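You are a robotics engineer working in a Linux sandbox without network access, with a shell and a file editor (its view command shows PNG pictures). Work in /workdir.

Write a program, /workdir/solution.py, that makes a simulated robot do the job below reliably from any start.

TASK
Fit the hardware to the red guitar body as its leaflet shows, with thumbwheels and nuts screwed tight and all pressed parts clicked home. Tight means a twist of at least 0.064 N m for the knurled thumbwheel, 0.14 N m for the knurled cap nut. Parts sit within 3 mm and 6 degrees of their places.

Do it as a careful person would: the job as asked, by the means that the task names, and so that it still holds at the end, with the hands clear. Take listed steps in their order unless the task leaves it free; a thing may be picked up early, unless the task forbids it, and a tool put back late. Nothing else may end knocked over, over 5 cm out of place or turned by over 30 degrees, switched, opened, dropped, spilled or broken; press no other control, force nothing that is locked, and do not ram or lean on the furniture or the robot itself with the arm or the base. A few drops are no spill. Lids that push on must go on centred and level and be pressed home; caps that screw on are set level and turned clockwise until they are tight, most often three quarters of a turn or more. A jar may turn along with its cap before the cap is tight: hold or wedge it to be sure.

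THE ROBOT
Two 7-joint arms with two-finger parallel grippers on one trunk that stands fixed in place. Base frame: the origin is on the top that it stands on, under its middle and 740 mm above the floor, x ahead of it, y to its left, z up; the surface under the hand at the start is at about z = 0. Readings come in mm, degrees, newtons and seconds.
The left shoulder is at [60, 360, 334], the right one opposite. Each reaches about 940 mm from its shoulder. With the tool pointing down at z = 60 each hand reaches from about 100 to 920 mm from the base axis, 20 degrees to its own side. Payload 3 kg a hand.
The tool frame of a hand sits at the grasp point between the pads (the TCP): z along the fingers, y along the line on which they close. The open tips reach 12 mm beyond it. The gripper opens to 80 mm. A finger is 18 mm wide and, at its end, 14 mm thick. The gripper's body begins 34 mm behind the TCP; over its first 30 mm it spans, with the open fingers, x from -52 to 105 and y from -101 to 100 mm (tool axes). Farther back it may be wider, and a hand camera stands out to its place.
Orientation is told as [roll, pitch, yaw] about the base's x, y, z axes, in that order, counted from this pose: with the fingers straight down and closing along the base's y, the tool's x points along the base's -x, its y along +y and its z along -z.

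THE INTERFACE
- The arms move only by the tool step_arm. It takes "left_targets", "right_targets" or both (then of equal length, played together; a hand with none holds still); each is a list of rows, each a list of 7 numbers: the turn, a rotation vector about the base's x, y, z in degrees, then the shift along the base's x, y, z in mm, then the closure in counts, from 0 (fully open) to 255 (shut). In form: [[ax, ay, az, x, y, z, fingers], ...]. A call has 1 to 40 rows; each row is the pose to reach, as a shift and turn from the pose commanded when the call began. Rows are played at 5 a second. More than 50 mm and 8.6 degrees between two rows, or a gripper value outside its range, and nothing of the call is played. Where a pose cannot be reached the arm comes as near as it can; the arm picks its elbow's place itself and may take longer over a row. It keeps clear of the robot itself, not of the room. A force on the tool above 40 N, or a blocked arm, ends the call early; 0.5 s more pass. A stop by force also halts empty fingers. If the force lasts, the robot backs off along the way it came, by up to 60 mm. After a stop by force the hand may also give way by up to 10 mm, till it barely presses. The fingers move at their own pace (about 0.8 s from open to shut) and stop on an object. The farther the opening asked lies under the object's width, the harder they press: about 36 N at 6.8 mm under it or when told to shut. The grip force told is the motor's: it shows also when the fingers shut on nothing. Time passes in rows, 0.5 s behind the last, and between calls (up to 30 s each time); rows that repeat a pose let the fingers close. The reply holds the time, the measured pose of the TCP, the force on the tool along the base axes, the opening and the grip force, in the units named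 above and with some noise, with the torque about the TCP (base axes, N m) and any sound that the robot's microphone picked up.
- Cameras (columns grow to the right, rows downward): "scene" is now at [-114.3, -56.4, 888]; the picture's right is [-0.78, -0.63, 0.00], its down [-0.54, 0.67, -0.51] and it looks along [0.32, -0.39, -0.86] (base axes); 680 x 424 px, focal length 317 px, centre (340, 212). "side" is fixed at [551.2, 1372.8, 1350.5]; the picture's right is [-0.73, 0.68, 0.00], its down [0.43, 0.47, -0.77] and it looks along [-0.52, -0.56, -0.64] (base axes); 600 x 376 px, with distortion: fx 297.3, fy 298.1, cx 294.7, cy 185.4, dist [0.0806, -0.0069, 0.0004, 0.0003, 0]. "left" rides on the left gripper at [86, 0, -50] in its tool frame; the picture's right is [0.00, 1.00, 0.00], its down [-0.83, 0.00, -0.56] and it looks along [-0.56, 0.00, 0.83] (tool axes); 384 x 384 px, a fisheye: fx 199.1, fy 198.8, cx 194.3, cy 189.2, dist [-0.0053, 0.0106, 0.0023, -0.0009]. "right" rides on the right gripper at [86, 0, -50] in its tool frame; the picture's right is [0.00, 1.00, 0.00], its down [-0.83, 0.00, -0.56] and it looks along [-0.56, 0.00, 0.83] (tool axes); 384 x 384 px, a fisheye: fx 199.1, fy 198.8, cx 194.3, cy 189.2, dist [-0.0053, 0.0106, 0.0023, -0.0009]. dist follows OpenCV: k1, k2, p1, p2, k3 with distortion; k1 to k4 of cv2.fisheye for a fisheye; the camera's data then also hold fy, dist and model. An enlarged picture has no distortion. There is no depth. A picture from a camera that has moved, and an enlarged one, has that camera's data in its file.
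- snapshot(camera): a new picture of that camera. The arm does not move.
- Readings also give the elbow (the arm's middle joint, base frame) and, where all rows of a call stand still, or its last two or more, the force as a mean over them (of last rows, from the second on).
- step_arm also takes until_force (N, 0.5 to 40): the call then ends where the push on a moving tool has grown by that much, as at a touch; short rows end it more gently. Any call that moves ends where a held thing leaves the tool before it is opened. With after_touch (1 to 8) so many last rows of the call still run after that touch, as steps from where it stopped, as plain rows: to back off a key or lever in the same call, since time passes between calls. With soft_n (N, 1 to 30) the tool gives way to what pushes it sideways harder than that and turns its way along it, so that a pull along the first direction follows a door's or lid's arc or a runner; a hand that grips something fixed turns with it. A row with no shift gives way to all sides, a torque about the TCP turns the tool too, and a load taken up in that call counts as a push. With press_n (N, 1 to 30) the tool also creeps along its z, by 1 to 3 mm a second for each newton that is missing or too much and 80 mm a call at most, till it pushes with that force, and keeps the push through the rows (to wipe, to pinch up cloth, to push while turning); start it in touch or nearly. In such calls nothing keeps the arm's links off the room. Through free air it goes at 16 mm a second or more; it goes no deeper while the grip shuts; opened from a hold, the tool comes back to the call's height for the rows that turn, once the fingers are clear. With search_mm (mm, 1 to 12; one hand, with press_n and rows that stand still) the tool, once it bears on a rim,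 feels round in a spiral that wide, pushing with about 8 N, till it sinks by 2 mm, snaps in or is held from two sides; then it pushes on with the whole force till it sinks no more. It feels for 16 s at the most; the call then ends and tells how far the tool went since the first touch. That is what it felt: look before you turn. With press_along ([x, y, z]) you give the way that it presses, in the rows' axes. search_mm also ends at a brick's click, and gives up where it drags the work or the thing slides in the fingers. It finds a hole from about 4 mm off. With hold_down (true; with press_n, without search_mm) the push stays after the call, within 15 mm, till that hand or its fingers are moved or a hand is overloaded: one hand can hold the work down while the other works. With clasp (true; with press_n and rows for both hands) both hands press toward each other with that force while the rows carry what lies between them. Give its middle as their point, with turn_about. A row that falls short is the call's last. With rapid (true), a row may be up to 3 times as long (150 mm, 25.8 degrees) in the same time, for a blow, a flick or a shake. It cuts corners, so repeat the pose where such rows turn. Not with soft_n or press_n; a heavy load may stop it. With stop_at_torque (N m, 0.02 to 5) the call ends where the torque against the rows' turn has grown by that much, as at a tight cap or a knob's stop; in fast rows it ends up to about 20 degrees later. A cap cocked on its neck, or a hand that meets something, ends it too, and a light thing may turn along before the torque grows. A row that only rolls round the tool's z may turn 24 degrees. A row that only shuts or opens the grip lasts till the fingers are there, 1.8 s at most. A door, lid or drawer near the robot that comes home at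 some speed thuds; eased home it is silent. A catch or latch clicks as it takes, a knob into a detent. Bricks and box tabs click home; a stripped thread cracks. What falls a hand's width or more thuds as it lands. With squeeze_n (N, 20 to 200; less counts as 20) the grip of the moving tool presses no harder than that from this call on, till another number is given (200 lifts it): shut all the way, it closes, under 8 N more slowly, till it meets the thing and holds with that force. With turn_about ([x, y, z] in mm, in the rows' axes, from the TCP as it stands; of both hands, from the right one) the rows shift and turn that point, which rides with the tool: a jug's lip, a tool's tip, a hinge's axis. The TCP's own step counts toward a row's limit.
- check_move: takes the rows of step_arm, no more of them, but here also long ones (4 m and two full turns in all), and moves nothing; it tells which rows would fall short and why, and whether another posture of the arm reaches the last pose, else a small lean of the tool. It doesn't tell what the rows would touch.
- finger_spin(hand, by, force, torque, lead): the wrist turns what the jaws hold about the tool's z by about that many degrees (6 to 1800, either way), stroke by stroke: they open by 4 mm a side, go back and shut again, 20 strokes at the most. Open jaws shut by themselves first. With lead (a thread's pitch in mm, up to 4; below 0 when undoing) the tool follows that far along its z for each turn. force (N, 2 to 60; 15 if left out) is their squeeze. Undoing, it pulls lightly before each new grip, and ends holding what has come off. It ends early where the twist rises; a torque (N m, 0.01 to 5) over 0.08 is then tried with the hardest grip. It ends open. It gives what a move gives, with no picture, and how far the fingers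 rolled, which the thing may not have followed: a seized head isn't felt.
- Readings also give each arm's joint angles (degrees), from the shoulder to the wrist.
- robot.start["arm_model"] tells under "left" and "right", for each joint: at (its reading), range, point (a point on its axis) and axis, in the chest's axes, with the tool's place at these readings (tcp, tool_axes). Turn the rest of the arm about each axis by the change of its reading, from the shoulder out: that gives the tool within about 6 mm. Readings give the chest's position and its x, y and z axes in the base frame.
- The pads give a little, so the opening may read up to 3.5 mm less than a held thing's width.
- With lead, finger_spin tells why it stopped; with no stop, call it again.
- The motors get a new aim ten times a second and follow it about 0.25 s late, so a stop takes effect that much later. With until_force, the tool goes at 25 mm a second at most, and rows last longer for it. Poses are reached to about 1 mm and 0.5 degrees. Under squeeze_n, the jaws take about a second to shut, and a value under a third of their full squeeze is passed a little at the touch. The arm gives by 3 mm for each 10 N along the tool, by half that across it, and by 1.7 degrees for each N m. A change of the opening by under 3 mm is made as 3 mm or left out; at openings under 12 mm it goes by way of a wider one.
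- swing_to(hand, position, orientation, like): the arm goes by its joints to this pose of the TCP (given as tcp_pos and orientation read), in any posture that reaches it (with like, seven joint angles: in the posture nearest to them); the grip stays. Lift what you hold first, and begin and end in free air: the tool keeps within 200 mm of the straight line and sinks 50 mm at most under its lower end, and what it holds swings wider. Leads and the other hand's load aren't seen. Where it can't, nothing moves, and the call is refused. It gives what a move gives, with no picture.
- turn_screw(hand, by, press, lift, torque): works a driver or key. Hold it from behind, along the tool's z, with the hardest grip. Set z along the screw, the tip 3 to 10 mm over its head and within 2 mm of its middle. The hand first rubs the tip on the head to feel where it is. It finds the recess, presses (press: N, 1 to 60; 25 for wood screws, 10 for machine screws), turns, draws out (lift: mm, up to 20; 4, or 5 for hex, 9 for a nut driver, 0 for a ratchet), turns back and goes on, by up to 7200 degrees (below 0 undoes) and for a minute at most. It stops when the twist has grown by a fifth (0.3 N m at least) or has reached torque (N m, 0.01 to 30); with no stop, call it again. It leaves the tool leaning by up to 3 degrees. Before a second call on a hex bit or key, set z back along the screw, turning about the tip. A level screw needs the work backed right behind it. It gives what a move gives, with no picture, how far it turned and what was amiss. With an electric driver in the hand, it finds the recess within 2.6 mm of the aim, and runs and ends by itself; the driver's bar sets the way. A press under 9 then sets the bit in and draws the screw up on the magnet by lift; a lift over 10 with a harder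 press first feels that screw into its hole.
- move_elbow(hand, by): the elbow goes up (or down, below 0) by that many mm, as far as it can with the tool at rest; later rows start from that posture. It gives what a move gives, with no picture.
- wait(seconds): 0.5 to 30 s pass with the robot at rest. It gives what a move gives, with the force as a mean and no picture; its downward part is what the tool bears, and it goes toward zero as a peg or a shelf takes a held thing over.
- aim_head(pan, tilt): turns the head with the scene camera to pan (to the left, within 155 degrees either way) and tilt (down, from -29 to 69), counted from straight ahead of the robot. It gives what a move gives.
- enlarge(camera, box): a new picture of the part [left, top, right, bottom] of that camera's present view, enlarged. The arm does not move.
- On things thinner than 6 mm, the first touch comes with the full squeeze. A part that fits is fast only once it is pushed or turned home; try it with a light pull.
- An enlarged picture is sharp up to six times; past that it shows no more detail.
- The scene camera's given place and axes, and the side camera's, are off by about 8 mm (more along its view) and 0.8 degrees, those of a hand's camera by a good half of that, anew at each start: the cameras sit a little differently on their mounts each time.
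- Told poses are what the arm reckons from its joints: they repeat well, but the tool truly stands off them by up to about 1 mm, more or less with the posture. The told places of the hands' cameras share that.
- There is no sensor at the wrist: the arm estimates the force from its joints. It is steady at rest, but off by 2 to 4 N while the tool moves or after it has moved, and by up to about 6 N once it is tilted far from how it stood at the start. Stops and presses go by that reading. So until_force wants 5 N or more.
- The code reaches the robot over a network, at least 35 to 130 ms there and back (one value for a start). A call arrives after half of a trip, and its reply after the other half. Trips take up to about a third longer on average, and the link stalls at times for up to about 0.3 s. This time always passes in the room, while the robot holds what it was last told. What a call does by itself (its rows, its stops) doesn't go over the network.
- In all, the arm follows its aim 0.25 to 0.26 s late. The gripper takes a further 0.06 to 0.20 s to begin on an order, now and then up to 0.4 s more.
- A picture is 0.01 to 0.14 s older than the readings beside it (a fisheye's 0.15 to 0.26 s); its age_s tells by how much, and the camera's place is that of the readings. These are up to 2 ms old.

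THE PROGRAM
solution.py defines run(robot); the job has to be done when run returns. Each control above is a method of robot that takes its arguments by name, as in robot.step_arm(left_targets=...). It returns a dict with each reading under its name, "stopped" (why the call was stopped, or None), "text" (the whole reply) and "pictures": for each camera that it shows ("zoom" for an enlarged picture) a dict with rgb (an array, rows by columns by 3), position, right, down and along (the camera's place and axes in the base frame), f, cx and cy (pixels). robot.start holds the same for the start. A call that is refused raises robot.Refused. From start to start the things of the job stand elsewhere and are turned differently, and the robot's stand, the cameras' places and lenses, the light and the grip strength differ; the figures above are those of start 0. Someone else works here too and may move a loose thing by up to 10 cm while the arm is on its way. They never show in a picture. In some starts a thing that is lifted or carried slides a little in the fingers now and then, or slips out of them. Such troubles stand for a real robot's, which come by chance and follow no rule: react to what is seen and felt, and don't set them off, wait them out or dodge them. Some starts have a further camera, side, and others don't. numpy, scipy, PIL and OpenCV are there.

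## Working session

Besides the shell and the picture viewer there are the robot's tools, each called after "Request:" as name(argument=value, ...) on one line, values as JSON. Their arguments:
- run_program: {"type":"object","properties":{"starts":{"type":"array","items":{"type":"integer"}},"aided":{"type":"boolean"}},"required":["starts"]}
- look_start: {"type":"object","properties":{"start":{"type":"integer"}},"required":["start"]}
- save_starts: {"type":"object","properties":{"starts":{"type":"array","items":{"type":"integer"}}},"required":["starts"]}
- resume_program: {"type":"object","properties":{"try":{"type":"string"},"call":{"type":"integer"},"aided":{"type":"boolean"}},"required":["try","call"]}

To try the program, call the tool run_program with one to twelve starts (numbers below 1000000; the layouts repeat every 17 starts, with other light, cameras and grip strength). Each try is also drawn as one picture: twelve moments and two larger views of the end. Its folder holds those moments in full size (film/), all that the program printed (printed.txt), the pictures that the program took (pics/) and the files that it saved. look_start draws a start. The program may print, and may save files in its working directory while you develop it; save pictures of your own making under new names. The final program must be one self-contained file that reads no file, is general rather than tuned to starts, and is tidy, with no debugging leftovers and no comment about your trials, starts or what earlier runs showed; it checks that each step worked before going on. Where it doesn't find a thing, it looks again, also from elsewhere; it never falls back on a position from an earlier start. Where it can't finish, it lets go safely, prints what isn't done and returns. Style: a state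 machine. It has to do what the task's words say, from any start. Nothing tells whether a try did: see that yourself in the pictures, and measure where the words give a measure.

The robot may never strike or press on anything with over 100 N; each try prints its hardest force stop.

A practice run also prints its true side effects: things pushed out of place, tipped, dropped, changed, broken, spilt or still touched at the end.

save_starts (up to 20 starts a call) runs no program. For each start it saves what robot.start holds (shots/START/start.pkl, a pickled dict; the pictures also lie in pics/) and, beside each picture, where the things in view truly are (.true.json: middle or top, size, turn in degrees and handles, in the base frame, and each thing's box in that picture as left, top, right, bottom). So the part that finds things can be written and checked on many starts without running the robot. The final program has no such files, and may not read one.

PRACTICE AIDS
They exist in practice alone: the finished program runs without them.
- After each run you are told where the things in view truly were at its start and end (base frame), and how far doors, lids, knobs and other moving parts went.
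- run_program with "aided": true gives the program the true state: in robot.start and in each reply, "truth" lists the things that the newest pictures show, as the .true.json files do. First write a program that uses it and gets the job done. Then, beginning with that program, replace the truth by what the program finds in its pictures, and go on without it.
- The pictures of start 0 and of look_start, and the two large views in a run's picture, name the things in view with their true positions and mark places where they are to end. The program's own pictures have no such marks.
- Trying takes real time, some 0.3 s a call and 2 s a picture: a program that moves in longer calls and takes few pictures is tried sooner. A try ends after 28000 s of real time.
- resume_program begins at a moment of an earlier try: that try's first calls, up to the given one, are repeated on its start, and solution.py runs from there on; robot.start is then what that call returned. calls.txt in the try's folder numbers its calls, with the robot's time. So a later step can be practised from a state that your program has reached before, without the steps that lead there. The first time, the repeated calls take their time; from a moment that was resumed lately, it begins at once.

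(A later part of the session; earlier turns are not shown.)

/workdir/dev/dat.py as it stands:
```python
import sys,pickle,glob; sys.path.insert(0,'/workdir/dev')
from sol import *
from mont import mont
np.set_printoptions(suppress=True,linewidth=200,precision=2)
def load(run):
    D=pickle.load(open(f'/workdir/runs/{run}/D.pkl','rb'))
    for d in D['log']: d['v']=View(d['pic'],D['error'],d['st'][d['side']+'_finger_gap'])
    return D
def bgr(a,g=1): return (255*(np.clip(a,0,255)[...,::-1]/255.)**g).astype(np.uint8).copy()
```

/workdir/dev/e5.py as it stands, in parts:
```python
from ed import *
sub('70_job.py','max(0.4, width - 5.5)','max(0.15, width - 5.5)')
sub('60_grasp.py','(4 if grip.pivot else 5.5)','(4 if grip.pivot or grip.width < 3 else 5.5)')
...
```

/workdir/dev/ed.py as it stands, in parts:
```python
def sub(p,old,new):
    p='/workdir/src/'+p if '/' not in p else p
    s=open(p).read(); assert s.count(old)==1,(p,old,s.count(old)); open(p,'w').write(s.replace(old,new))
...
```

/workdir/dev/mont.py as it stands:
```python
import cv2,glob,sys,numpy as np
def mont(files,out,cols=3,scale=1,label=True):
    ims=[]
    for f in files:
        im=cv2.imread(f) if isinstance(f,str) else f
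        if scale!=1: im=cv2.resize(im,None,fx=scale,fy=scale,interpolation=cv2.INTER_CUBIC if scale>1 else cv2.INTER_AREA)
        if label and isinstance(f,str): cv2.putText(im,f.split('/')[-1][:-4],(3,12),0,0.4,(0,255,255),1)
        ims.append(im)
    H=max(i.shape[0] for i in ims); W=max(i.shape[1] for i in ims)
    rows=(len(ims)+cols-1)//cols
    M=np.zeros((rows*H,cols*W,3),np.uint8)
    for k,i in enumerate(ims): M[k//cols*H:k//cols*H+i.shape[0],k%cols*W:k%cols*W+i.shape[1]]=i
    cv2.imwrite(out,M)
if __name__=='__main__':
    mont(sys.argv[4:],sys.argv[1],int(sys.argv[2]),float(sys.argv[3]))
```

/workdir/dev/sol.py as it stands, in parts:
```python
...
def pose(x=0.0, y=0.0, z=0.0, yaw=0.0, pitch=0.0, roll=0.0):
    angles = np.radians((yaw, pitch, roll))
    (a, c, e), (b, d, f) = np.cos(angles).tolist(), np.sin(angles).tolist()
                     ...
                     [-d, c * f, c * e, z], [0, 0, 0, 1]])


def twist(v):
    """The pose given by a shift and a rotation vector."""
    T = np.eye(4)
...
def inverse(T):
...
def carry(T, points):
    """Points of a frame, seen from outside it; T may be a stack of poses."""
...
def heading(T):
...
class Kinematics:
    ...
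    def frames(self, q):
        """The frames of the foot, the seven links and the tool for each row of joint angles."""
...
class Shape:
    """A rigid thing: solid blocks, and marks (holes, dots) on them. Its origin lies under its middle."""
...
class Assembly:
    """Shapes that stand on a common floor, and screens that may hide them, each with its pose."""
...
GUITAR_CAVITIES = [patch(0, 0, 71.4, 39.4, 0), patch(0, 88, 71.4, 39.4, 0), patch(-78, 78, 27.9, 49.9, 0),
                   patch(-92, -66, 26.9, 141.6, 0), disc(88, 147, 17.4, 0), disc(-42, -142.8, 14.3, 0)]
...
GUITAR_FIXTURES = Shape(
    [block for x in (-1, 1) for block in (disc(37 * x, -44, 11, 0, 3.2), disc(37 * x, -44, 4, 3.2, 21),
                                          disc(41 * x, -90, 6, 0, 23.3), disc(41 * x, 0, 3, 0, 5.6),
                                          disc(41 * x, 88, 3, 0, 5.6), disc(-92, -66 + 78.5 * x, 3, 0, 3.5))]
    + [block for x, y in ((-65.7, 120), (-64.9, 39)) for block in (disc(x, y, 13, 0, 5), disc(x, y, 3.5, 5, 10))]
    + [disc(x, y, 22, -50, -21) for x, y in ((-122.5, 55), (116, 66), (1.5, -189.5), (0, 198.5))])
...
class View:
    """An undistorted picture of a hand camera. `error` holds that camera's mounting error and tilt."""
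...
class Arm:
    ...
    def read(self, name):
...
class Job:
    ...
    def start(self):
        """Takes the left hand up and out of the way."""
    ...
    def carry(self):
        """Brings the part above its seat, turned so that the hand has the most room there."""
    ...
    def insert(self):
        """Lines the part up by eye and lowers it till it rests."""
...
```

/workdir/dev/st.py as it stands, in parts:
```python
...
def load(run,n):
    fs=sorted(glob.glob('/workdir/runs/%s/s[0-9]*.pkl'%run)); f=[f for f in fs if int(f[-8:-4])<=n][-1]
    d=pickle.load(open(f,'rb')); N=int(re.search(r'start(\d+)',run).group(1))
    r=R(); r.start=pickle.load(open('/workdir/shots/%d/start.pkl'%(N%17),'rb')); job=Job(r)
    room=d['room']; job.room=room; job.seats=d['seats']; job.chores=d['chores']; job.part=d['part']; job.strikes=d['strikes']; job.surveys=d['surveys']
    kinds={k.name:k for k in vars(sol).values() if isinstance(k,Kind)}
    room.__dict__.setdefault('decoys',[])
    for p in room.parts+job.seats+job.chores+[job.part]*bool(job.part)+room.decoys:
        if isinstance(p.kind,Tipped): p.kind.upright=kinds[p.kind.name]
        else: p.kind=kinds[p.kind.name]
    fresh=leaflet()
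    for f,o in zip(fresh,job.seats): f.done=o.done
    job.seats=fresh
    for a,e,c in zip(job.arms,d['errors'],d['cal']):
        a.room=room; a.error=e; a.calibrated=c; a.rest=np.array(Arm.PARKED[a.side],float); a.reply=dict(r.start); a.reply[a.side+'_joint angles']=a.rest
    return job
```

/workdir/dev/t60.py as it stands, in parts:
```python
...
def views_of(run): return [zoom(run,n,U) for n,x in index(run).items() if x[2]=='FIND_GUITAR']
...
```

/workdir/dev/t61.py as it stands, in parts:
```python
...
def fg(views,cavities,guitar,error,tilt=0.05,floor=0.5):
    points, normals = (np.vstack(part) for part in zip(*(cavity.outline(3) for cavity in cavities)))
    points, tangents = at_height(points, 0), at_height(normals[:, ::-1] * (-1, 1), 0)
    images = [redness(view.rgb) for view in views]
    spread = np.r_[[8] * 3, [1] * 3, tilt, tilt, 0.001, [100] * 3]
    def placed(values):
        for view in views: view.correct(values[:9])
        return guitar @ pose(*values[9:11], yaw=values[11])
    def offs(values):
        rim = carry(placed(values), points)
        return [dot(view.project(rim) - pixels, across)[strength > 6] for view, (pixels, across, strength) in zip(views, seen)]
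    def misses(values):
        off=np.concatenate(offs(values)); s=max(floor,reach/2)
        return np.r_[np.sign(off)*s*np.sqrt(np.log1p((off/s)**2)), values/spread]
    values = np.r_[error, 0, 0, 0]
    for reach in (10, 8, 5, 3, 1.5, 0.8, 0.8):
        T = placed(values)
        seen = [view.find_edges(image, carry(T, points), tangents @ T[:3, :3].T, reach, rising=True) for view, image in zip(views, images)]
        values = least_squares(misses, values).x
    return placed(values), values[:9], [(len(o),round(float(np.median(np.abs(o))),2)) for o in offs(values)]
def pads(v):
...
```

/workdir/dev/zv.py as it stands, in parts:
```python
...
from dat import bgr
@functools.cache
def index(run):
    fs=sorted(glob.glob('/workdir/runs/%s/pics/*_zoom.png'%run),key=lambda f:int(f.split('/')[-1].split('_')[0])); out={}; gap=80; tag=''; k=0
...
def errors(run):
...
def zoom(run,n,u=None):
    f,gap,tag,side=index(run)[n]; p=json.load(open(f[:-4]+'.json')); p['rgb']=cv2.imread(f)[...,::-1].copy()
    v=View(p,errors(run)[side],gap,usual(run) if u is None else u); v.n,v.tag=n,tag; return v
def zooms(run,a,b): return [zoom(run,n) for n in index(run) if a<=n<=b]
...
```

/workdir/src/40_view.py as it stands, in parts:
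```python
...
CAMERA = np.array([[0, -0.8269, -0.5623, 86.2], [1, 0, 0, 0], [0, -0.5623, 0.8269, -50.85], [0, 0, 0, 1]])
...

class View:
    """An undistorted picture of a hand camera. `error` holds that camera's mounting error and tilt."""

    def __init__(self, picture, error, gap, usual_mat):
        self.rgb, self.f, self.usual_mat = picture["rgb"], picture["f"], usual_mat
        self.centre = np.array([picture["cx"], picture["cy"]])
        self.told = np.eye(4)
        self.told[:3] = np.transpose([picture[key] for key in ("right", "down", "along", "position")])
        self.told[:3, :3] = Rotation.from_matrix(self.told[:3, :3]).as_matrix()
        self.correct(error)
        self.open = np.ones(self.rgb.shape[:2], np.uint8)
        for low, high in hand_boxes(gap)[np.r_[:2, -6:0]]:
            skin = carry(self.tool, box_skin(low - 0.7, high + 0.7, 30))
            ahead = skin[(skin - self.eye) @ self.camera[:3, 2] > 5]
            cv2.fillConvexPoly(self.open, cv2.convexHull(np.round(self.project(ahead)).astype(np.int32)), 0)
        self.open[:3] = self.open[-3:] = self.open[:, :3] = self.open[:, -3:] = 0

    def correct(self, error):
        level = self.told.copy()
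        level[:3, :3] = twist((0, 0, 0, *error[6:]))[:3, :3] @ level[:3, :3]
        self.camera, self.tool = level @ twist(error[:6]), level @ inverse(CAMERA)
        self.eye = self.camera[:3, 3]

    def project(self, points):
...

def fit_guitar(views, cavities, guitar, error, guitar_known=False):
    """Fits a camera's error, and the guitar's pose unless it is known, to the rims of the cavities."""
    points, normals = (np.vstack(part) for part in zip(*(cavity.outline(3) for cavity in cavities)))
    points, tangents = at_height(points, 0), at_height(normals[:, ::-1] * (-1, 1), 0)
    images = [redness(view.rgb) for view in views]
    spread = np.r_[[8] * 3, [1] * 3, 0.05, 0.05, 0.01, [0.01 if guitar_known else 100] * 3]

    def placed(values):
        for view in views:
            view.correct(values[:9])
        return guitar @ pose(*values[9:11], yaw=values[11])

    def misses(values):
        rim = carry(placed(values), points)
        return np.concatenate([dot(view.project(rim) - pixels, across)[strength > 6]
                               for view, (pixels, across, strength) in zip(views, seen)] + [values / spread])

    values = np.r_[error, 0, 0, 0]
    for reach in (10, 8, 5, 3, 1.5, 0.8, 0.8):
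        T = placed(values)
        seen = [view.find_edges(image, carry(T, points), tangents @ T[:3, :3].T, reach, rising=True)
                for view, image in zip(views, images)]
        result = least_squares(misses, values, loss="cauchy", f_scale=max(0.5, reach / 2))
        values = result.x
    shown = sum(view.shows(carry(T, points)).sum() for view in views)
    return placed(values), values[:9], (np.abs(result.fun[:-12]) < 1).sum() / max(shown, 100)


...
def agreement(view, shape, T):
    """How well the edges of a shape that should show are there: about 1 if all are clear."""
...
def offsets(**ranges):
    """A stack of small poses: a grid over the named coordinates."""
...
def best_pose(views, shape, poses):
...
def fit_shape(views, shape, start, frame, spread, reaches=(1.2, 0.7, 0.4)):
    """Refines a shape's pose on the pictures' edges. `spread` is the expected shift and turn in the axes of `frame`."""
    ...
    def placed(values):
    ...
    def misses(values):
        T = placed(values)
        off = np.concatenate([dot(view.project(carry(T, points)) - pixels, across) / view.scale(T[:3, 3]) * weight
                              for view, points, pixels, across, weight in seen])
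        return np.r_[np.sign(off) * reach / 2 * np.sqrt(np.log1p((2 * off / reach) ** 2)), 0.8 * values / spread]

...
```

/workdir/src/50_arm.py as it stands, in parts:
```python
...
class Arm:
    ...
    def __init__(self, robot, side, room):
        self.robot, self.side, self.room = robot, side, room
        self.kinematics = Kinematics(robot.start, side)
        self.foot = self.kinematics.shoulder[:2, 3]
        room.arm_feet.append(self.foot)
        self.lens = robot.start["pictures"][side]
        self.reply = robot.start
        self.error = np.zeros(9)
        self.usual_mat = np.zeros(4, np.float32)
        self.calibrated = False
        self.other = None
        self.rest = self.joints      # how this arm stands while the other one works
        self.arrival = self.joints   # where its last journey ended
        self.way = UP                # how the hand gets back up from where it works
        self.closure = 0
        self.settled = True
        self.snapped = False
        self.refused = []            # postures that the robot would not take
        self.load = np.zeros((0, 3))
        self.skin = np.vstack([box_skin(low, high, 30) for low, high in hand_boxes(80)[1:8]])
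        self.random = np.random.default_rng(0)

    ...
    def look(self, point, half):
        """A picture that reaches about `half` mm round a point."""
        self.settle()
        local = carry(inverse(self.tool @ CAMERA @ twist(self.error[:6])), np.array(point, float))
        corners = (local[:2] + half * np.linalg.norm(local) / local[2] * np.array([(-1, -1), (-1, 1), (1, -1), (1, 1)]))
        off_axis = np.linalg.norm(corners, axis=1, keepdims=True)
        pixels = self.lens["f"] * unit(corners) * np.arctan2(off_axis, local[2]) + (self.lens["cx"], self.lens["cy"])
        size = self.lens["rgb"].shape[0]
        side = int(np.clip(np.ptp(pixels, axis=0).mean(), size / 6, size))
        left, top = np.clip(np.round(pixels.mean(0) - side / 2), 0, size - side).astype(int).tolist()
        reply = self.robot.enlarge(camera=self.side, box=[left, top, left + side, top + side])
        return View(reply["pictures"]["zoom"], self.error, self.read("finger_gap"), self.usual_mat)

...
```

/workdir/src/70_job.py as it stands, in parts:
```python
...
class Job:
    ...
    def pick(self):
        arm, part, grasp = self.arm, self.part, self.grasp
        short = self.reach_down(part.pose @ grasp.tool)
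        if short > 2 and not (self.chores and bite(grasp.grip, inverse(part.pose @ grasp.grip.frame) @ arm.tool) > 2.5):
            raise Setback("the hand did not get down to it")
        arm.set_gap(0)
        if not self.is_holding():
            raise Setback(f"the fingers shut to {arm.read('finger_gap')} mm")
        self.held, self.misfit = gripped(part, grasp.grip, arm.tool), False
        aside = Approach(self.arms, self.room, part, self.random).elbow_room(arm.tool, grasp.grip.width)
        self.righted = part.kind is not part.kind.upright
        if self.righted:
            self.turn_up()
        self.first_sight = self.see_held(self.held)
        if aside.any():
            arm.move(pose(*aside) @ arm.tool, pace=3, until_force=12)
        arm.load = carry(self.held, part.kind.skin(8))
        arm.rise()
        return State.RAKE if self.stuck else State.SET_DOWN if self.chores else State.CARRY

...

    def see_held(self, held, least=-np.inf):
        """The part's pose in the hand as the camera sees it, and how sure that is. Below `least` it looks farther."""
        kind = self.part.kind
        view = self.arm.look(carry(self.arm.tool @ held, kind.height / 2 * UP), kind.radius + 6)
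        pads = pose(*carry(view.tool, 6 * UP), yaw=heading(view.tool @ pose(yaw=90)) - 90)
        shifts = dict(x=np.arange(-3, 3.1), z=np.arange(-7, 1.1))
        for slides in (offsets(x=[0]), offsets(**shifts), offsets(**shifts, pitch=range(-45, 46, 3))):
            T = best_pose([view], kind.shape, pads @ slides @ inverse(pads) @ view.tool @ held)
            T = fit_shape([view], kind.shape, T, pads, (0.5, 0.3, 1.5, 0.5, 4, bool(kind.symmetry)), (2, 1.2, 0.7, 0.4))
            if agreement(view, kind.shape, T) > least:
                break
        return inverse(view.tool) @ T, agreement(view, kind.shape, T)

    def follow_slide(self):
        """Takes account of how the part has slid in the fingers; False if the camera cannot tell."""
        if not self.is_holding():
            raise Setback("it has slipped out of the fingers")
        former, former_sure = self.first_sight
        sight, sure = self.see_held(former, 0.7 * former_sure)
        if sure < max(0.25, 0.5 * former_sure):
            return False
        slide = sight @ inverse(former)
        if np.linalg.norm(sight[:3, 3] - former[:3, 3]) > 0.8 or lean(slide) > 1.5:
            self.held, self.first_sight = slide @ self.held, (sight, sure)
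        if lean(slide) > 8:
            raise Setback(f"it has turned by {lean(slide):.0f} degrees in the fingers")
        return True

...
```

```bash
cd /workdir; cat > dev/t62.py <<'E'
import sys; sys.path.insert(0,'/workdir/dev')
from zv import *
for d in sorted(glob.glob('runs/04[01]_start*')+glob.glob('runs/039_start*')+glob.glob('runs/037_start*')):
    r=d[5:]; pos={}
    for l in open(d+'/tap.txt'):
        m=re.match(r'(\d+) \d+s wait.*-> \[(.*?)\]',l)
        if m: pos[int(m[1])+1]=np.array([float(x) for x in m[2].split(',')])
    out={'right':[],'left':[]}
    for n,x in index(r).items():
        if n in pos and len(out[x[3]])<12 and (x[3]=='right'):
            p=json.load(open(x[0][:-4]+'.json')); p['rgb']=np.zeros((8,8,3),np.uint8)
            v=View(p,np.zeros(9),80,None); out[x[3]].append(carry(inverse(v.tool),pos[n]))
    print(r,np.median(out['right'],0),np.std(out['right'],0))
for n in range(17):
    s=pickle.load(open('shots/%d/start.pkl'%n,'rb'))
    for side in('right','left'):
        roll,pitch,yaw=s[side+'_orientation']; T=pose(*s[side+'_tcp_pos'],yaw=yaw,pitch=pitch,roll=roll)@FINGERS_DOWN
        p=s['pictures'][side]; C=np.eye(4); C[:3]=np.transpose([p[k] for k in ("right","down","along","position")])
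        M=inverse(T)@C; print(n,side,M[:3,3],Rotation.from_matrix((inverse(CAMERA)@M)[:3,:3]).as_rotvec(degrees=True),end=' | ')
    print()
E
python3 dev/t62.py; grep -n "CAMERA" src/*.py | cut -c1-150
```

```text
037_start204 [-0.05 -0.26  0.1 ] [0.16 0.17 0.17]
037_start205 [-0.02 -0.1  -0.08] [0.22 0.16 0.17]
037_start206 [-0.07 -0.05  0.19] [0.15 0.14 0.15]
037_start207 [-0.   -0.1  -0.01] [0.21 0.18 0.14]
037_start208 [-0.06  0.12  0.04] [0.19 0.14 0.14]
037_start209 [-0.16  0.06 -0.02] [0.13 0.15 0.13]
037_start210 [-0.17  0.01  0.04] [0.14 0.13 0.16]
037_start211 [-0.07  0.08 -0.03] [0.19 0.21 0.13]
037_start215 [-0.08 -0.06  0.04] [0.25 0.15 0.16]
037_start216 [-0.01 -0.09 -0.06] [0.18 0.17 0.13]
037_start217 [-0.19  0.04 -0.01] [0.2  0.12 0.14]
037_start220 [-0.11 -0.03 -0.05] [0.14 0.12 0.14]
039_start408 [-0.07 -0.06 -0.14] [0.17 0.15 0.1 ]
039_start409 [-0.09  0.07  0.06] [0.13 0.19 0.12]
039_start411 [-0.12  0.1   0.26] [0.2  0.1  0.19]
039_start413 [ 1.69  0.13 -2.58] [0.15 0.16 0.21]
040_start410 [-0.15 -0.03 -0.05] [0.19 0.18 0.13]
040_start412 [-0.2  -0.14  0.13] [0.12 0.11 0.12]
040_start414 [-0.14  0.12 -0.  ] [0.16 0.14 0.11]
040_start415 [-0.12 -0.03  0.06] [0.19 0.23 0.14]
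040_start416 [-0.11 -0.06 -0.04] [0.12 0.17 0.17]
040_start417 [-0.04 -0.2  -0.03] [0.18 0.2  0.2 ]
040_start418 [-0.11 -0.09 -0.07] [0.19 0.11 0.12]
040_start419 [-0.04  0.02 -0.02] [0.17 0.17 0.12]
040_start420 [-0.01  0.09 -0.  ] [0.22 0.2  0.16]
040_start421 [-0.06 -0.    0.04] [0.14 0.08 0.13]
040_start422 [-0.01  0.14 -0.06] [0.14 0.14 0.13]
040_start423 [-0.1   0.    0.08] [0.19 0.2  0.2 ]
041_start510 [-0.11  0.13 -0.07] [0.12 0.13 0.15]
041_start514 [-0.13 -0.02  0.05] [0.17 0.18 0.19]
041_start516 [-0.04 -0.02 -0.12] [0.12 0.18 0.2 ]
041_start519 [-0.05  0.03  0.08] [0.24 0.12 0.17]
041_start525 [-0.06  0.02 -0.07] [0.13 0.19 0.17]
041_start526 [-0.03 -0.09 -0.05] [0.16 0.11 0.12]
041_start529 [-2.55 -0.1  -1.54] [0.17 0.21 0.15]
041_start530 [ 0.02 -0.07  0.14] [0.17 0.17 0.13]
041_start534 [-0.14  0.09  0.02] [0.17 0.25 0.23]
041_start535 [-0.15  0.15  0.11] [0.17 0.13 0.14]
041_start537 [-0.09  0.09  0.05] [0.23 0.16 0.14]
041_start541 [-0.03 -0.09  0.08] [0.24 0.08 0.11]
0 right [ 86.11  -0.32 -50.95] [-0.02 -0.05 -0.01] | 0 left [ 86.99  -0.51 -51.05] [-0.1  -0.08 -0.03] | 
1 right [ 86.2   0.  -51.1] [-0.03  0.07 -0.04] | 1 left [ 86.2   0.6 -51.1] [-0.03  0.07 -0.03] | 
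2 right [ 86.   -0.1 -50.7] [0.   0.09 0.14] | 2 left [ 86.8  -0.4 -51.1] [0.   0.11 0.1 ] | 
3 right [ 86.2   -0.05 -50.8 ] [-0.    0.06 -0.04] | 3 left [ 86.6  -0.6 -51.1] [-0.01  0.1  -0.09] | 
4 right [ 86.4   -0.11 -50.9 ] [-0.    0.02  0.02] | 4 left [ 86.92   0.35 -50.6 ] [0.02 0.01 0.04] | 
5 right [ 86.29   0.06 -50.65] [-0.01  0.    0.09] | 5 left [ 86.6   0.7 -50.9] [-0.05 -0.04  0.02] | 
6 right [ 85.89   0.2  -51.05] [ 0.01 -0.09 -0.03] | 6 left [ 86.01  -0.75 -50.95] [ 0.   -0.06 -0.  ] | 
7 right [ 86.31   0.05 -50.85] [-0.02 -0.07 -0.07] | 7 left [ 85.7  -0.7 -51. ] [-0.02 -0.02  0.  ] | 
8 right [ 86.2   0.  -50.9] [0.01 0.15 0.05] | 8 left [ 85.6   0.2 -51.1] [0.02 0.15 0.09] | 
9 right [ 86.2   0.  -51.1] [ 0.04 -0.04  0.14] | 9 left [ 86.9   0.8 -51.3] [-0.01 -0.08  0.1 ] | 
10 right [ 86.1    0.05 -50.6 ] [-0.   -0.06  0.03] | 10 left [ 86.5   0.5 -51. ] [ 0.   -0.07 -0.02] | 
11 right [ 86.    -0.04 -50.8 ] [ 0.15 -0.   -0.05] | 11 left [ 86.6    0.95 -51.3 ] [ 0.11 -0.07 -0.01] | 
12 right [ 86.3   -0.05 -50.8 ] [-0.08 -0.01 -0.11] | 12 left [ 85.22  -0.5  -51.  ] [-0.06  0.07 -0.13] | 
13 right [ 85.9   0.1 -50.9] [0.01 0.08 0.03] | 13 left [ 85.4  -0.1 -51.3] [-0.05  0.06  0.01] | 
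14 right [ 86.2   0.2 -51.2] [ 0.03 -0.02 -0.05] | 14 left [ 85.4  -0.4 -50.9] [-0.03 -0.05 -0.08] | 
15 right [ 86.3   0.1 -51. ] [-0.04 -0.02 -0.05] | 15 left [ 86.3  -0.9 -50.8] [-0.04  0.02 -0.03] | 
16 right [ 86.3    0.01 -50.9 ] [-0.02  0.09  0.02] | 16 left [ 86.7  -0.9 -51.2] [-0.    0.08 -0.01] | 
src/40_view.py:5:CAMERA = np.array([[0, -0.8269, -0.5623, 86.2], [1, 0, 0, 0], [0, -0.5623, 0.8269, -50.85], [0, 0, 0, 1]])
src/40_view.py:29:        self.camera, self.tool = level @ twist(error[:6]), level @ inverse(CAMERA)
src/50_arm.py:285:        local = carry(inverse(self.tool @ CAMERA @ twist(self.error[:6])), np.array(point, float))
src/50_arm.py:298:        eye = (frames[0, -1] @ CAMERA)[:3, 3]
src/50_arm.py:314:                camera = aim @ pose(yaw=yaw, pitch=pitch) @ FINGERS_DOWN @ CAMERA
src/50_arm.py:316:                q, cost = self.plan(camera @ inverse(CAMERA))
src/60_grasp.py:274:        eyes = (backed(self.room, tools, 40) @ CAMERA)[:, None, :3, 3]
```

```bash
cd /workdir; for r in 041_start529 039_start413 041_start530; do cat runs/$r/pics/000_right.json | cut -c1-200; echo; sed -n 6p runs/$r/tap.txt | cut -c1-80;  cat runs/$r/pics/01[01]_zoom.json; echo; done; grep -h see_guitar runs/037_start*/log.txt runs/041_start*/log.txt | awk '{a[int($NF*10)]++} END{for(k in a) print k,a[k]}' | sort -n | tr '\n' ';'; grep see_guitar runs/037_start*/log.txt | awk '$NF<0.4' | cut -c6-100 | head -30
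```

```text
{"position": [313.8, -461.5, 374.7], "right": [-0.0018, 1.0, 0.0005], "down": [0.8285, 0.0012, 0.5601], "along": [0.5601, 0.0014, -0.8285], "f": 199.1, "cx": 194.3, "cy": 189.2, "fy": 198.8, "dist": [

5 10s wait seconds=0.5 -> [402.0, -461.2, 325.1] F[0.2, -0.1, -0.1] gap80.1 q[-1
{"position": [339.6, -299.8, 461.5], "right": [-0.0004, 1.0, 0.0008], "down": [0.985, 0.0003, 0.1728], "along": [0.1728, 0.0009, -0.985], "f": 169.4, "cx": 191.3, "cy": 207.6, "age_s": 0.175}
{"position": [227.6, -416.4, 377.2], "right": [0.0009, 1.0, -0.0008], "down": [0.8259, -0.0004, 0.5638], "along": [0.5638, -0.0012, -0.8259], "f": 199.1, "cx": 194.3, "cy": 189.2, "fy": 198.8, "dist":

5 10s wait seconds=0.5 -> [311.9, -416.6, 329.0] F[-0.6, -0.2, -0.2] gap80.1 q[7
{"position": [342.0, -300.1, 458.5], "right": [0.0021, 1.0, -0.0004], "down": [0.9835, -0.002, 0.1807], "along": [0.1807, -0.0008, -0.9835], "f": 169.4, "cx": 191.3, "cy": 207.6, "age_s": 0.206}
{"position": [-19.8, -667.6, 404.2], "right": [0.0007, 1.0, 0.002], "down": [0.8272, -0.0017, 0.5619], "along": [0.5619, 0.0013, -0.8272], "f": 199.1, "cx": 194.3, "cy": 189.2, "fy": 198.8, "dist": [-

5 10s wait seconds=0.5 -> [66.0, -667.8, 353.2] F[0.0, 0.3, -0.2] gap80.1 q[-88,
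{"position": [342.0, -300.0, 461.8], "right": [0.0027, 1.0, 0.0028], "down": [0.9843, -0.0031, 0.1763], "along": [0.1763, 0.0023, -0.9843], "f": 169.4, "cx": 191.3, "cy": 207.6, "age_s": 0.207}
0 5;1 25;2 29;3 12;4 33;5 25;6 49;7 81;8 111;9 50;037_start204/log.txt:      #1306 see_guitar d [0.42 0.07 0.13 0.02 0.02 0.05] 0.28
037_start204/log.txt:      #1348 see_guitar d [ 0.09 -0.13 -0.5   0.02  0.   -0.12] 0.20
037_start204/log.txt:      #1824 see_guitar d [-0.11  0.61  0.2  -0.02  0.03  0.08] 0.14
037_start204/log.txt:      #1841 see_guitar d [-0.14  0.7   0.28 -0.01 -0.   -0.05] 0.17
037_start204/log.txt:      #2077 see_guitar d [ 0.21  0.76  0.   -0.02 -0.01  0.08] 0.38
037_start204/log.txt:      #2175 see_guitar d [ 0.3   0.23 -0.03  0.   -0.01  0.05] 0.15
037_start204/log.txt:      #2191 see_guitar d [ 0.14  0.   -0.14  0.   -0.01  0.04] 0.17
037_start205/log.txt:      #1065 see_guitar d [ 0.28 -0.31 -0.24  0.    0.01 -0.02] 0.26
037_start205/log.txt:      #1158 see_guitar d [-0.33 -0.49  0.11  0.02 -0.03  0.02] 0.16
037_start205/log.txt:      #1196 see_guitar d [-0.11 -0.04 -0.45  0.03  0.01 -0.1 ] 0.22
037_start205/log.txt:      #1349 see_guitar d [ 0.45 -0.13  0.05  0.    0.   -0.01] 0.09
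037_start205/log.txt:      #1366 see_guitar d [ 0.13 -0.25  0.02  0.01  0.   -0.01] 0.16
037_start207/log.txt:      #1784 see_guitar d [-0.45 -0.2  -0.15 -0.03 -0.04  0.05] 0.35
037_start207/log.txt:      #1825 see_guitar d [-0.01 -0.19 -0.76  0.03  0.01 -0.08] 0.22
037_start207/log.txt:      #2024 see_guitar d [-0.11 -0.44 -0.26 -0.    0.    0.04] 0.14
037_start207/log.txt:      #2041 see_guitar d [-0.03 -0.14 -0.18 -0.    0.01  0.07] 0.21
037_start207/log.txt:      #2108 see_guitar d [ 0.02 -0.18  0.37  0.    0.02  0.15] 0.37
037_start207/log.txt:      #2292 see_guitar d [-0.38  0.15 -0.17 -0.    0.01  0.03] 0.21
037_start207/log.txt:      #2303 see_guitar d [-0.17  0.07 -0.15 -0.    0.01 -0.  ] 0.24
037_start208/log.txt:      #1312 see_guitar d [ 0.12  0.26  0.22 -0.01 -0.02  0.08] 0.25
037_start208/log.txt:      #1364 see_guitar d [ 0.04  0.05  0.26 -0.02 -0.    0.14] 0.16
037_start208/log.txt:      #1392 see_guitar d [ 0.03 -0.83  0.14  0.01  0.02  0.07] 0.29
037_start208/log.txt:      #1413 see_guitar d [-0.03 -0.69  0.1   0.01  0.02  0.12] 0.31
037_start208/log.txt:      #1429 see_guitar d [ 0.15 -0.82  0.18  0.02  0.02  0.09] 0.33
037_start208/log.txt:      #1778 see_guitar d [-0.34  0.13  0.1   0.01  0.02  0.08] 0.29
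037_start208/log.txt:      #1838 see_guitar d [ 0.28  0.45 -0.09 -0.01 -0.02  0.09] 0.07
037_start208/log.txt:      #1852 see_guitar d [ 0.19  0.69  0.26 -0.   -0.01  0.06] 0.13
037_start208/log.txt:      #1882 see_guitar d [ 0.73 -0.46  0.25  0.01 -0.04  0.41] 0.28
037_start208/log.txt:      #2050 see_guitar d [0.17 0.19 0.36 0.05 0.   0.25] 0.20
037_start208/log.txt:      #2061 see_guitar d [0.25 0.37 0.3  0.05 0.01 0.31] 0.22
```

```bash
cd /workdir/dev; python3 - <<'E'
from ed import *
sub('40_view.py','''class View:
    """An undistorted picture of a hand camera. `error` holds that camera's mounting error and tilt."""

    def __init__(self, picture, error, gap, usual_mat):
        self.rgb, self.f, self.usual_mat = picture["rgb"], picture["f"], usual_mat
        self.centre = np.array([picture["cx"], picture["cy"]])
        self.told = np.eye(4)
        self.told[:3] = np.transpose([picture[key] for key in ("right", "down", "along", "position")])
        self.told[:3, :3] = Rotation.from_matrix(self.told[:3, :3]).as_matrix()
        self.correct(error)
''','''def told_pose(picture):
    """The camera's pose as the robot tells it."""
    T = pose(*picture["position"])
    T[:3, :3] = Rotation.from_matrix(np.transpose([picture[key] for key in ("right", "down", "along")])).as_matrix()
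    return T


class View:
    """An undistorted picture of a hand camera. `error` holds how far it is off its told mount, and the arm's tilt."""

    def __init__(self, picture, mount, error, gap, usual_mat):
        self.rgb, self.f, self.usual_mat = picture["rgb"], picture["f"], usual_mat
        self.centre = np.array([picture["cx"], picture["cy"]])
        self.told, self.mount = told_pose(picture), mount
        self.correct(error)
''')
sub('40_view.py','''twist((0, 0, 0, *error[6:]))[:3, :3] @ level[:3, :3]
        self.camera, self.tool = level @ twist(error[:6]), level @ inverse(CAMERA)''','''twist((0, 0, 0, *error[6:], 0))[:3, :3] @ level[:3, :3]
        self.camera, self.tool = level @ twist(error[:6]), level @ inverse(self.mount)''')
sub('40_view.py','''0.05, 0.05, 0.01, [0.01 if''','''0.05, 0.05, [0.01 if''')
sub('40_view.py','''            view.correct(values[:9])
        return guitar @ pose(*values[9:11], yaw=values[11])

    def misses(values):
        rim = carry(placed(values), points)
        return np.concatenate([dot(view.project(rim) - pixels, across)[strength > 6]
                               for view, (pixels, across, strength) in zip(views, seen)] + [values / spread])
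''','''            view.correct(values[:8])
        return guitar @ pose(*values[8:10], yaw=values[10])

    def gaps(values):
        rim = carry(placed(values), points)
        return np.concatenate([dot(view.project(rim) - pixels, across)[strength > 6]
                               for view, (pixels, across, strength) in zip(views, seen)])

    def misses(values):
        return np.r_[softened(gaps(values), max(0.5, reach / 2)), values / spread]
''')
sub('40_view.py','''        result = least_squares(misses, values, loss="cauchy", f_scale=max(0.5, reach / 2))
        values = result.x
''','''        values = least_squares(misses, values).x
''')
sub('40_view.py','''    return placed(values), values[:9], (np.abs(result.fun[:-12]) < 1).sum() / max(shown, 100)
''','''    return placed(values), values[:8], (np.abs(gaps(values)) < 1).sum() / max(shown, 100)
''')
sub('40_view.py','''def fit_guitar(''','''def softened(misses, scale):
    """Misses for a least-squares fit in which those far beyond the scale hardly count."""
    return np.sign(misses) * scale * np.sqrt(np.log1p((misses / scale) ** 2))


def fit_guitar(''')
sub('40_view.py','''np.sign(off) * reach / 2 * np.sqrt(np.log1p((2 * off / reach) ** 2)), 0.8''','''softened(off, reach / 2), 0.8''')
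sub('50_arm.py','''        self.error = np.zeros(9)
''','''        self.mount = inverse(self.tool) @ told_pose(self.lens)
        self.error = np.zeros(8)
''')
sub('50_arm.py','self.tool @ CAMERA @ twist','self.tool @ self.mount @ twist')
sub('50_arm.py','''["zoom"], self.error,''','''["zoom"], self.mount, self.error,''')
sub('50_arm.py','(frames[0, -1] @ CAMERA)','(frames[0, -1] @ self.mount)')
sub('50_arm.py','FINGERS_DOWN @ CAMERA','FINGERS_DOWN @ self.mount')
sub('50_arm.py','inverse(CAMERA)','inverse(self.mount)')
sub('70_job.py','''self.first_sight = self.see_held(self.held)''','''self.first_sight = self.see_held(self.held, 0.2)''')
sub('70_job.py','''sight, sure = self.see_held(former, 0.7 * former_sure)''','''sight, sure = self.see_held(former, max(0.25, 0.7 * former_sure))''')
sub('70_job.py','''def see_held(self, held, least=-np.inf):''','''def see_held(self, held, least):''')
E
cd ..; sed -n 255,290p src/60_grasp.py; grep -n "see_held" src/*.py
```

```text
        hover, near, _ = way_in(arm, tools)
        clearance = self.relief.clearance(tools, gaps, part, arm.load)
        slanted = (np.linalg.norm(near[:, :2, 3] - tools[:, :2, 3], axis=1) > 1) & (clearance > 0)
        if slanted.any():
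            passing = self.relief.clearance((tools + 0.7 * (near - tools))[slanted], gaps[slanted], load=arm.load)
            clearance[slanted] = np.minimum(clearance[slanted], passing)
        cost = crowding(clearance) + crowding(np.minimum(arm.kinematics.reach(tools), arm.kinematics.reach(hover)) + 3)
        for place, tried in self.room.tried:
            if apart(place, self.part.pose) < 4:
                cost += 200 * np.exp(-np.square(tools - tried)[:, :3, :3].sum((1, 2)) / 0.1)
        return cost

    def weigh(self, arm, grasps, part):
        """Adds to each grasp's cost what its surroundings make it cost, also by hiding the part from the camera."""
        if not grasps:
            return []
        tools = part.pose @ np.array([grasp.tool for grasp in grasps])
        gaps, widths = np.array([(grasp.gap, grasp.grip.width) for grasp in grasps]).T
        top = carry(part.pose, part.kind.body.top * UP)
        eyes = (backed(self.room, tools, 40) @ CAMERA)[:, None, :3, 3]
        blind = self.relief.distance(top + np.arange(10, 90, 8)[:, None] * unit(eyes - top)).min(1) < 0
        shutting = np.minimum(self.relief.finger_clearance(tools, widths), self.relief.finger_clearance(tools, 0 * widths))
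        costs = self.hardship(arm, tools, gaps, part) + crowding(shutting + 4)
        for grasp, cost in zip(grasps, costs + 70 * blind):
            grasp.cost += cost
        return grasps

    def square(self, arm):
        """The grasps that serve to fit the part."""
        kind, lowest = self.part.kind, 0.9 - self.part.pose[2, 3]
        grasps = [replace(make_grasp(grip, turn, x, max(grip.tips, lowest)), cost=2 * abs(x))
                  for grip in kind.grips if grip.tips is not None
                  for turn in range(0, 360, 180 if kind.symmetry else 10) for x in {0, grip.near, -grip.near}]
        return self.weigh(arm, grasps, self.part)

    def breed(self, first, spread, make, brood=250):
src/70_job.py:269:        self.first_sight = self.see_held(self.held, 0.2)
src/70_job.py:645:    def see_held(self, held, least):
src/70_job.py:663:        sight, sure = self.see_held(former, max(0.25, 0.7 * former_sure))
```

```bash
cd /workdir/dev; python3 - <<'E'
from ed import *
sub('70_job.py','''self.first_sight = self.see_held(self.held, 0.2)''','''self.first_sight = self.see_held(self.held)''')
sub('70_job.py','''def see_held(self, held, least):''','''def see_held(self, held, least=-np.inf):''')
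sub('60_grasp.py','40) @ CAMERA)','40) @ arm.mount)')
sub('40_view.py','''CAMERA = np.array([[0, -0.8269, -0.5623, 86.2], [1, 0, 0, 0], [0, -0.5623, 0.8269, -50.85], [0, 0, 0, 1]])
''','')
E
cd ..; python3 dev/build.py; python3 dev/ubd.py; python3 dev/lint.py | grep -v "unused local"
sed -i 's/a.error=e;/a.error=e[:8];/' dev/st.py
python3 - <<'E'
s=open('/workdir/dev/zv.py').read()
s=s.replace("v=View(p,errors(run)[side],","v=View(p,CAMERA,errors(run)[side][:8],").replace("@functools.cache\ndef index","CAMERA = np.array([[0, -0.8269, -0.5623, 86.2], [1, 0, 0, 0], [0, -0.5623, 0.8269, -50.85], [0, 0, 0, 1]])\n@functools.cache\ndef index")
open('/workdir/dev/zv.py','w').write(s)
E
cat > dev/t63.py <<'E'
import sys; sys.path.insert(0,'/workdir/dev')
from t60 import *
for r in ['041_start514','037_start208','041_start529','040_start417']:
    V=views_of(r); G=pickle.load(open(sorted(glob.glob('runs/%s/s[0-9]*.pkl'%r))[-1],'rb'))['room'].guitar
    T,e,share=fit_guitar(V,GUITAR_CAVITIES,G@pose(3,-2,yaw=1),np.zeros(8)); print(r,T[:2,3],heading(T),e,share)
    if '514' in r:
        for n in(640,655,673,691,782):
            v=zoom(r,n); v.correct(e); scene=Assembly([(Shape(GUITAR_FIXTURES.blocks[:-4], GUITAR_CAVITIES), np.eye(4))],[])
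            B=best_pose([v],scene,T@offsets(x=np.arange(-6,6.1,.5),y=np.arange(-6,6.1,.5)))
            F=fit_shape([v],scene,T,T@pose(0,-90,0),(1,1,.7,.1,.1,.2))
            print(n,(inverse(T)@B)[:2,3],agreement(v,scene,B),(inverse(T)@F)[:3,3],agreement(v,scene,F))
E
python3 dev/t63.py; sed -n 9,32p runs/041_start514/tap.txt | cut -c1-170;  bash dev/tp.sh 041_start514 634 650 | cut -c1-200
```

```text
attr? WALL_AHEAD
long 539 132
long 859 131
long 1351 133
long 1918 132
long 2722 132
041_start514 [ 330.16 -447.15] -0.15300182924795264 [-3.14  6.09  8.42  0.17  0.12  0.25 -0.13  0.16] 0.8699070764832023
640 [ 1.  -0.5] 0.4614366367714145 [ 0.73 -0.42  0.7 ] 0.5442516812963197
655 [ 1.  -0.5] 0.5303020854429656 [ 0.66 -0.4   0.41] 0.5662022811783799
673 [-0. -2.] 0.6554277136473494 [ 0.   -1.1  -0.23] 0.5157072377506134
691 [ 0.5 -1.5] 0.6356496722691215 [ 0.35 -1.64 -0.23] 0.6677162996298328
782 [-0.  1.] 0.6662285639959792 [0.15 1.03 0.27] 0.6898712741138103
037_start208 [ 329.99 -446.65] 0.307408958242994 [ 2.33  2.7  -1.12 -0.13  0.35 -0.28  0.05 -0.02] 0.9844632768361582
041_start529 [ 379.92 -147.27] -0.022070285246452676 [ 1.42  7.87  1.81 -0.16 -0.37 -0.24 -0.02 -0.05] 0.9311885612153709
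040_start417 [ 380.31 -397.22] -0.0602116277890761 [-1.56  2.31  1.36  0.32  0.11  0.39  0.01  0.03] 0.953125
7 14s swing_to like=[-0.9, -22.2, 7.8, 131.8, 5.3, 94.1, 5.0] -> [399.8, -299.7, 380.2] F[-0.1, 1.6, -0.5] gap80.0 q[0, -22, 8, 132, 5, 94, 5] 
8 15s wait seconds=0.5 -> [399.8, -300.0, 380.1] F[0.3, 1.7, -0.2] gap80.0 q[-1, -22, 8, 132, 5, 94, 5] 
9 enlarge camera=right box=[53, 40, 336, 323] 
10 17s swing_to like=[-13.5, -40.0, -2.4, 163.1, -4.5, 66.7, -13.0] -> [326.3, -444.4, 269.6] F[-0.5, 0.3, 0.3] gap80.0 q[-13, -40, -3, 163, -5, 67, -13] 
11 18s wait seconds=0.5 -> [326.6, -444.3, 269.8] F[-0.5, 0.0, 0.4] gap80.0 q[-13, -40, -3, 163, -5, 67, -13] 
12 enlarge camera=right box=[92, 59, 298, 265] 
13 20s swing_to like=[3.0, -43.5, -30.5, 165.7, -27.6, 60.3, -42.8] -> [324.3, -494.3, 248.0] F[-0.2, -0.7, 0.5] gap80.0 q[2, -43, -30, 166, -27, 60, -43] 
14 22s swing_to like=[19.1, -47.1, -58.3, 168.4, -50.5, 53.9, -73.0] -> [326.6, -503.8, 190.0] F[-0.4, 0.6, -0.8] gap80.0 q[19, -46, -58, 168, -50, 53, -73] 
15 23s wait seconds=0.5 -> [326.5, -503.9, 189.9] F[-0.3, -0.3, -0.7] gap80.0 q[19, -46, -58, 168, -50, 53, -73] 
16 enlarge camera=right box=[106, 68, 296, 258] 
17 27s swing_to like=[24.3, -73.4, -54.9, 172.0, -51.0, 68.4, -193.0] -> [326.5, -444.0, 249.8] F[0.5, -1.4, -0.1] gap80.0 q[24, -72, -54, 172, -50, 68, -193] 
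18 28s wait seconds=0.5 -> [326.5, -444.1, 249.8] F[0.6, -1.5, -0.1] gap80.0 q[24, -72, -54, 172, -50, 68, -193] 
19 enlarge camera=right box=[94, 75, 290, 271] 
20 30s swing_to like=[-19.7, -57.5, -21.2, 167.8, -37.7, 68.6, -138.5] -> [242.2, -580.6, 305.1] F[2.4, 1.3, -0.1] gap80.0 q[-19, -58, -22, 168, -38, 69, -138] 
21 32s swing_to like=[-63.1, -42.7, 11.9, 163.6, -25.2, 69.7, -83.7] -> [158.9, -626.4, 296.8] F[1.2, 1.6, -0.3] gap80.0 q[-62, -42, 11, 163, -26, 70, -82] 
22 34s swing_to like=[-83.5, -49.6, 39.3, 156.4, 14.8, 65.0, -81.6] -> [275.3, -607.6, 321.8] F[0.3, 1.4, -0.3] gap80.0 q[-80, -47, 36, 156, 11, 64, -78] 
23 36s swing_to like=[-103.8, -56.6, 66.7, 149.2, 54.7, 60.3, -79.5] -> [397.7, -611.2, 281.0] F[0.9, -0.6, -0.6] gap80.0 q[-101, -52, 65, 150, 50, 57, -76] 
24 38s swing_to like=[-92.1, -83.9, 80.8, 168.9, 79.8, 85.8, -81.0] -> [305.6, -504.3, 159.7] F[0.0, -1.1, -0.6] gap80.0 q[-91, -78, 80, 169, 78, 80, -80] 
25 39s wait seconds=0.5 -> [305.9, -504.2, 159.6] F[-0.1, -0.6, -0.7] gap80.0 q[-91, -78, 79, 169, 78, 80, -80] 
26 enlarge camera=right box=[112, 97, 278, 263] 
== SURVEY
27 40s step_arm right=1x[0, 0, 0, 0, 0, 0, 0] -> [305.9, -504.2, 159.6] F[0.4, -0.5, -0.8] gap80.0 q[-91, -78, 79, 169, 78, 80, -80] 
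28 42s swing_to like=[-90.3, -52.4, 40.1, 162.7, 24.5, 58.6, -96.6] -> [240.1, -627.9, 293.9] F[1.0, 0.9, -1.3] gap80.0 q[-87, -50, 36, 163, 20, 58, -93] 
29 44s swing_to like=[-89.7, -26.8, 0.8, 156.1, -28.5, 37.0, -113.0] -> [41.6, -779.4, 298.6] F[0.7, 0.4, 0.6] gap80.0 q[-89, -27, 0, 156, -29, 37, -113] 
634 987s right=7x[0.0, 0.0, 0.0, 0.0, 0.0, 104.0, 255.0] -> [219.3, -745.8, 117.6] F[0.0, 0.0, -0.5] gap18.4 q[-42, 4, -25, 153, 5, 23, -71] 
== CARRY
635 989s swing_to  -> [327.3, -535.7, 117.8] F[1.4, 0.4, -1.0] gap18.4 q[-32, -10, -2, 171, 0, 19, -33] 
== INSERT
637 991s right=1x[-0.1, -0.1, -0.2, 0.7, 0.1, -18.7, 255.0] -> [328.3, -536.2, 98.7] F[0.3, 0.4, 0.4] gap18.4 q[-32, -5, -2, 170, 0, 14, -33] 
641 993s right=1x[0.1, 0.2, 0.3, -0.0, 0.4, -8.6, 255.0] -> [328.8, -535.8, 90.7] F[0.8, -0.8, -1.2] gap18.4 q[-31, -3, -2, 170, 1, 13, -34] 
643 995s right=1x[-0.1, -0.1, -0.0, -0.8, -0.0, -0.1, 255.0] -> [327.4, -535.5, 90.3] F[0.4, -0.8, -0.4] gap18.4 q[-31, -3, -2, 170, 1, 12, -34] 
645 997s right=1x[-0.1, -0.1, -0.0, 0.6, -0.0, 0.1, 255.0] -> [328.3, -535.9, 90.3] F[1.3, -1.2, -2.2] gap18.4 q[-31, -3, -2, 170, 1, 12, -34] 
647 999s right=1x[0.2, 0.3, -0.0, -0.4, 0.3, 0.0, 255.0] -> [327.9, -535.3, 90.8] F[0.1, -0.9, -0.5] gap18.4 q[-31, -3, -2, 170, 1, 13, -34] 
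648 1001s right=19x[-0.1, -0.1, -0.0, 0.2, -0.3, -28.0, 255.0] until_force=9 -> [328.2, -535.5, 86.5] F[0.2, -0.1, 1.5] gap18.4 q[-31, -2, -2, 170, 1, 12, -34] stopped in row 6: the force on the tool 
649 1006s right=5x[0, 0, 0, 0, 0, 0, 255] press_n=8 search_mm=4 -> [329.5, -537.2, 63.6] F[1.3, -0.6, -0.8] gap18.4 q[-31, 5, -2, 169, 2, 6, -35] the right tool went since the first touch: [1.5, -1.4,
== RELEASE
```

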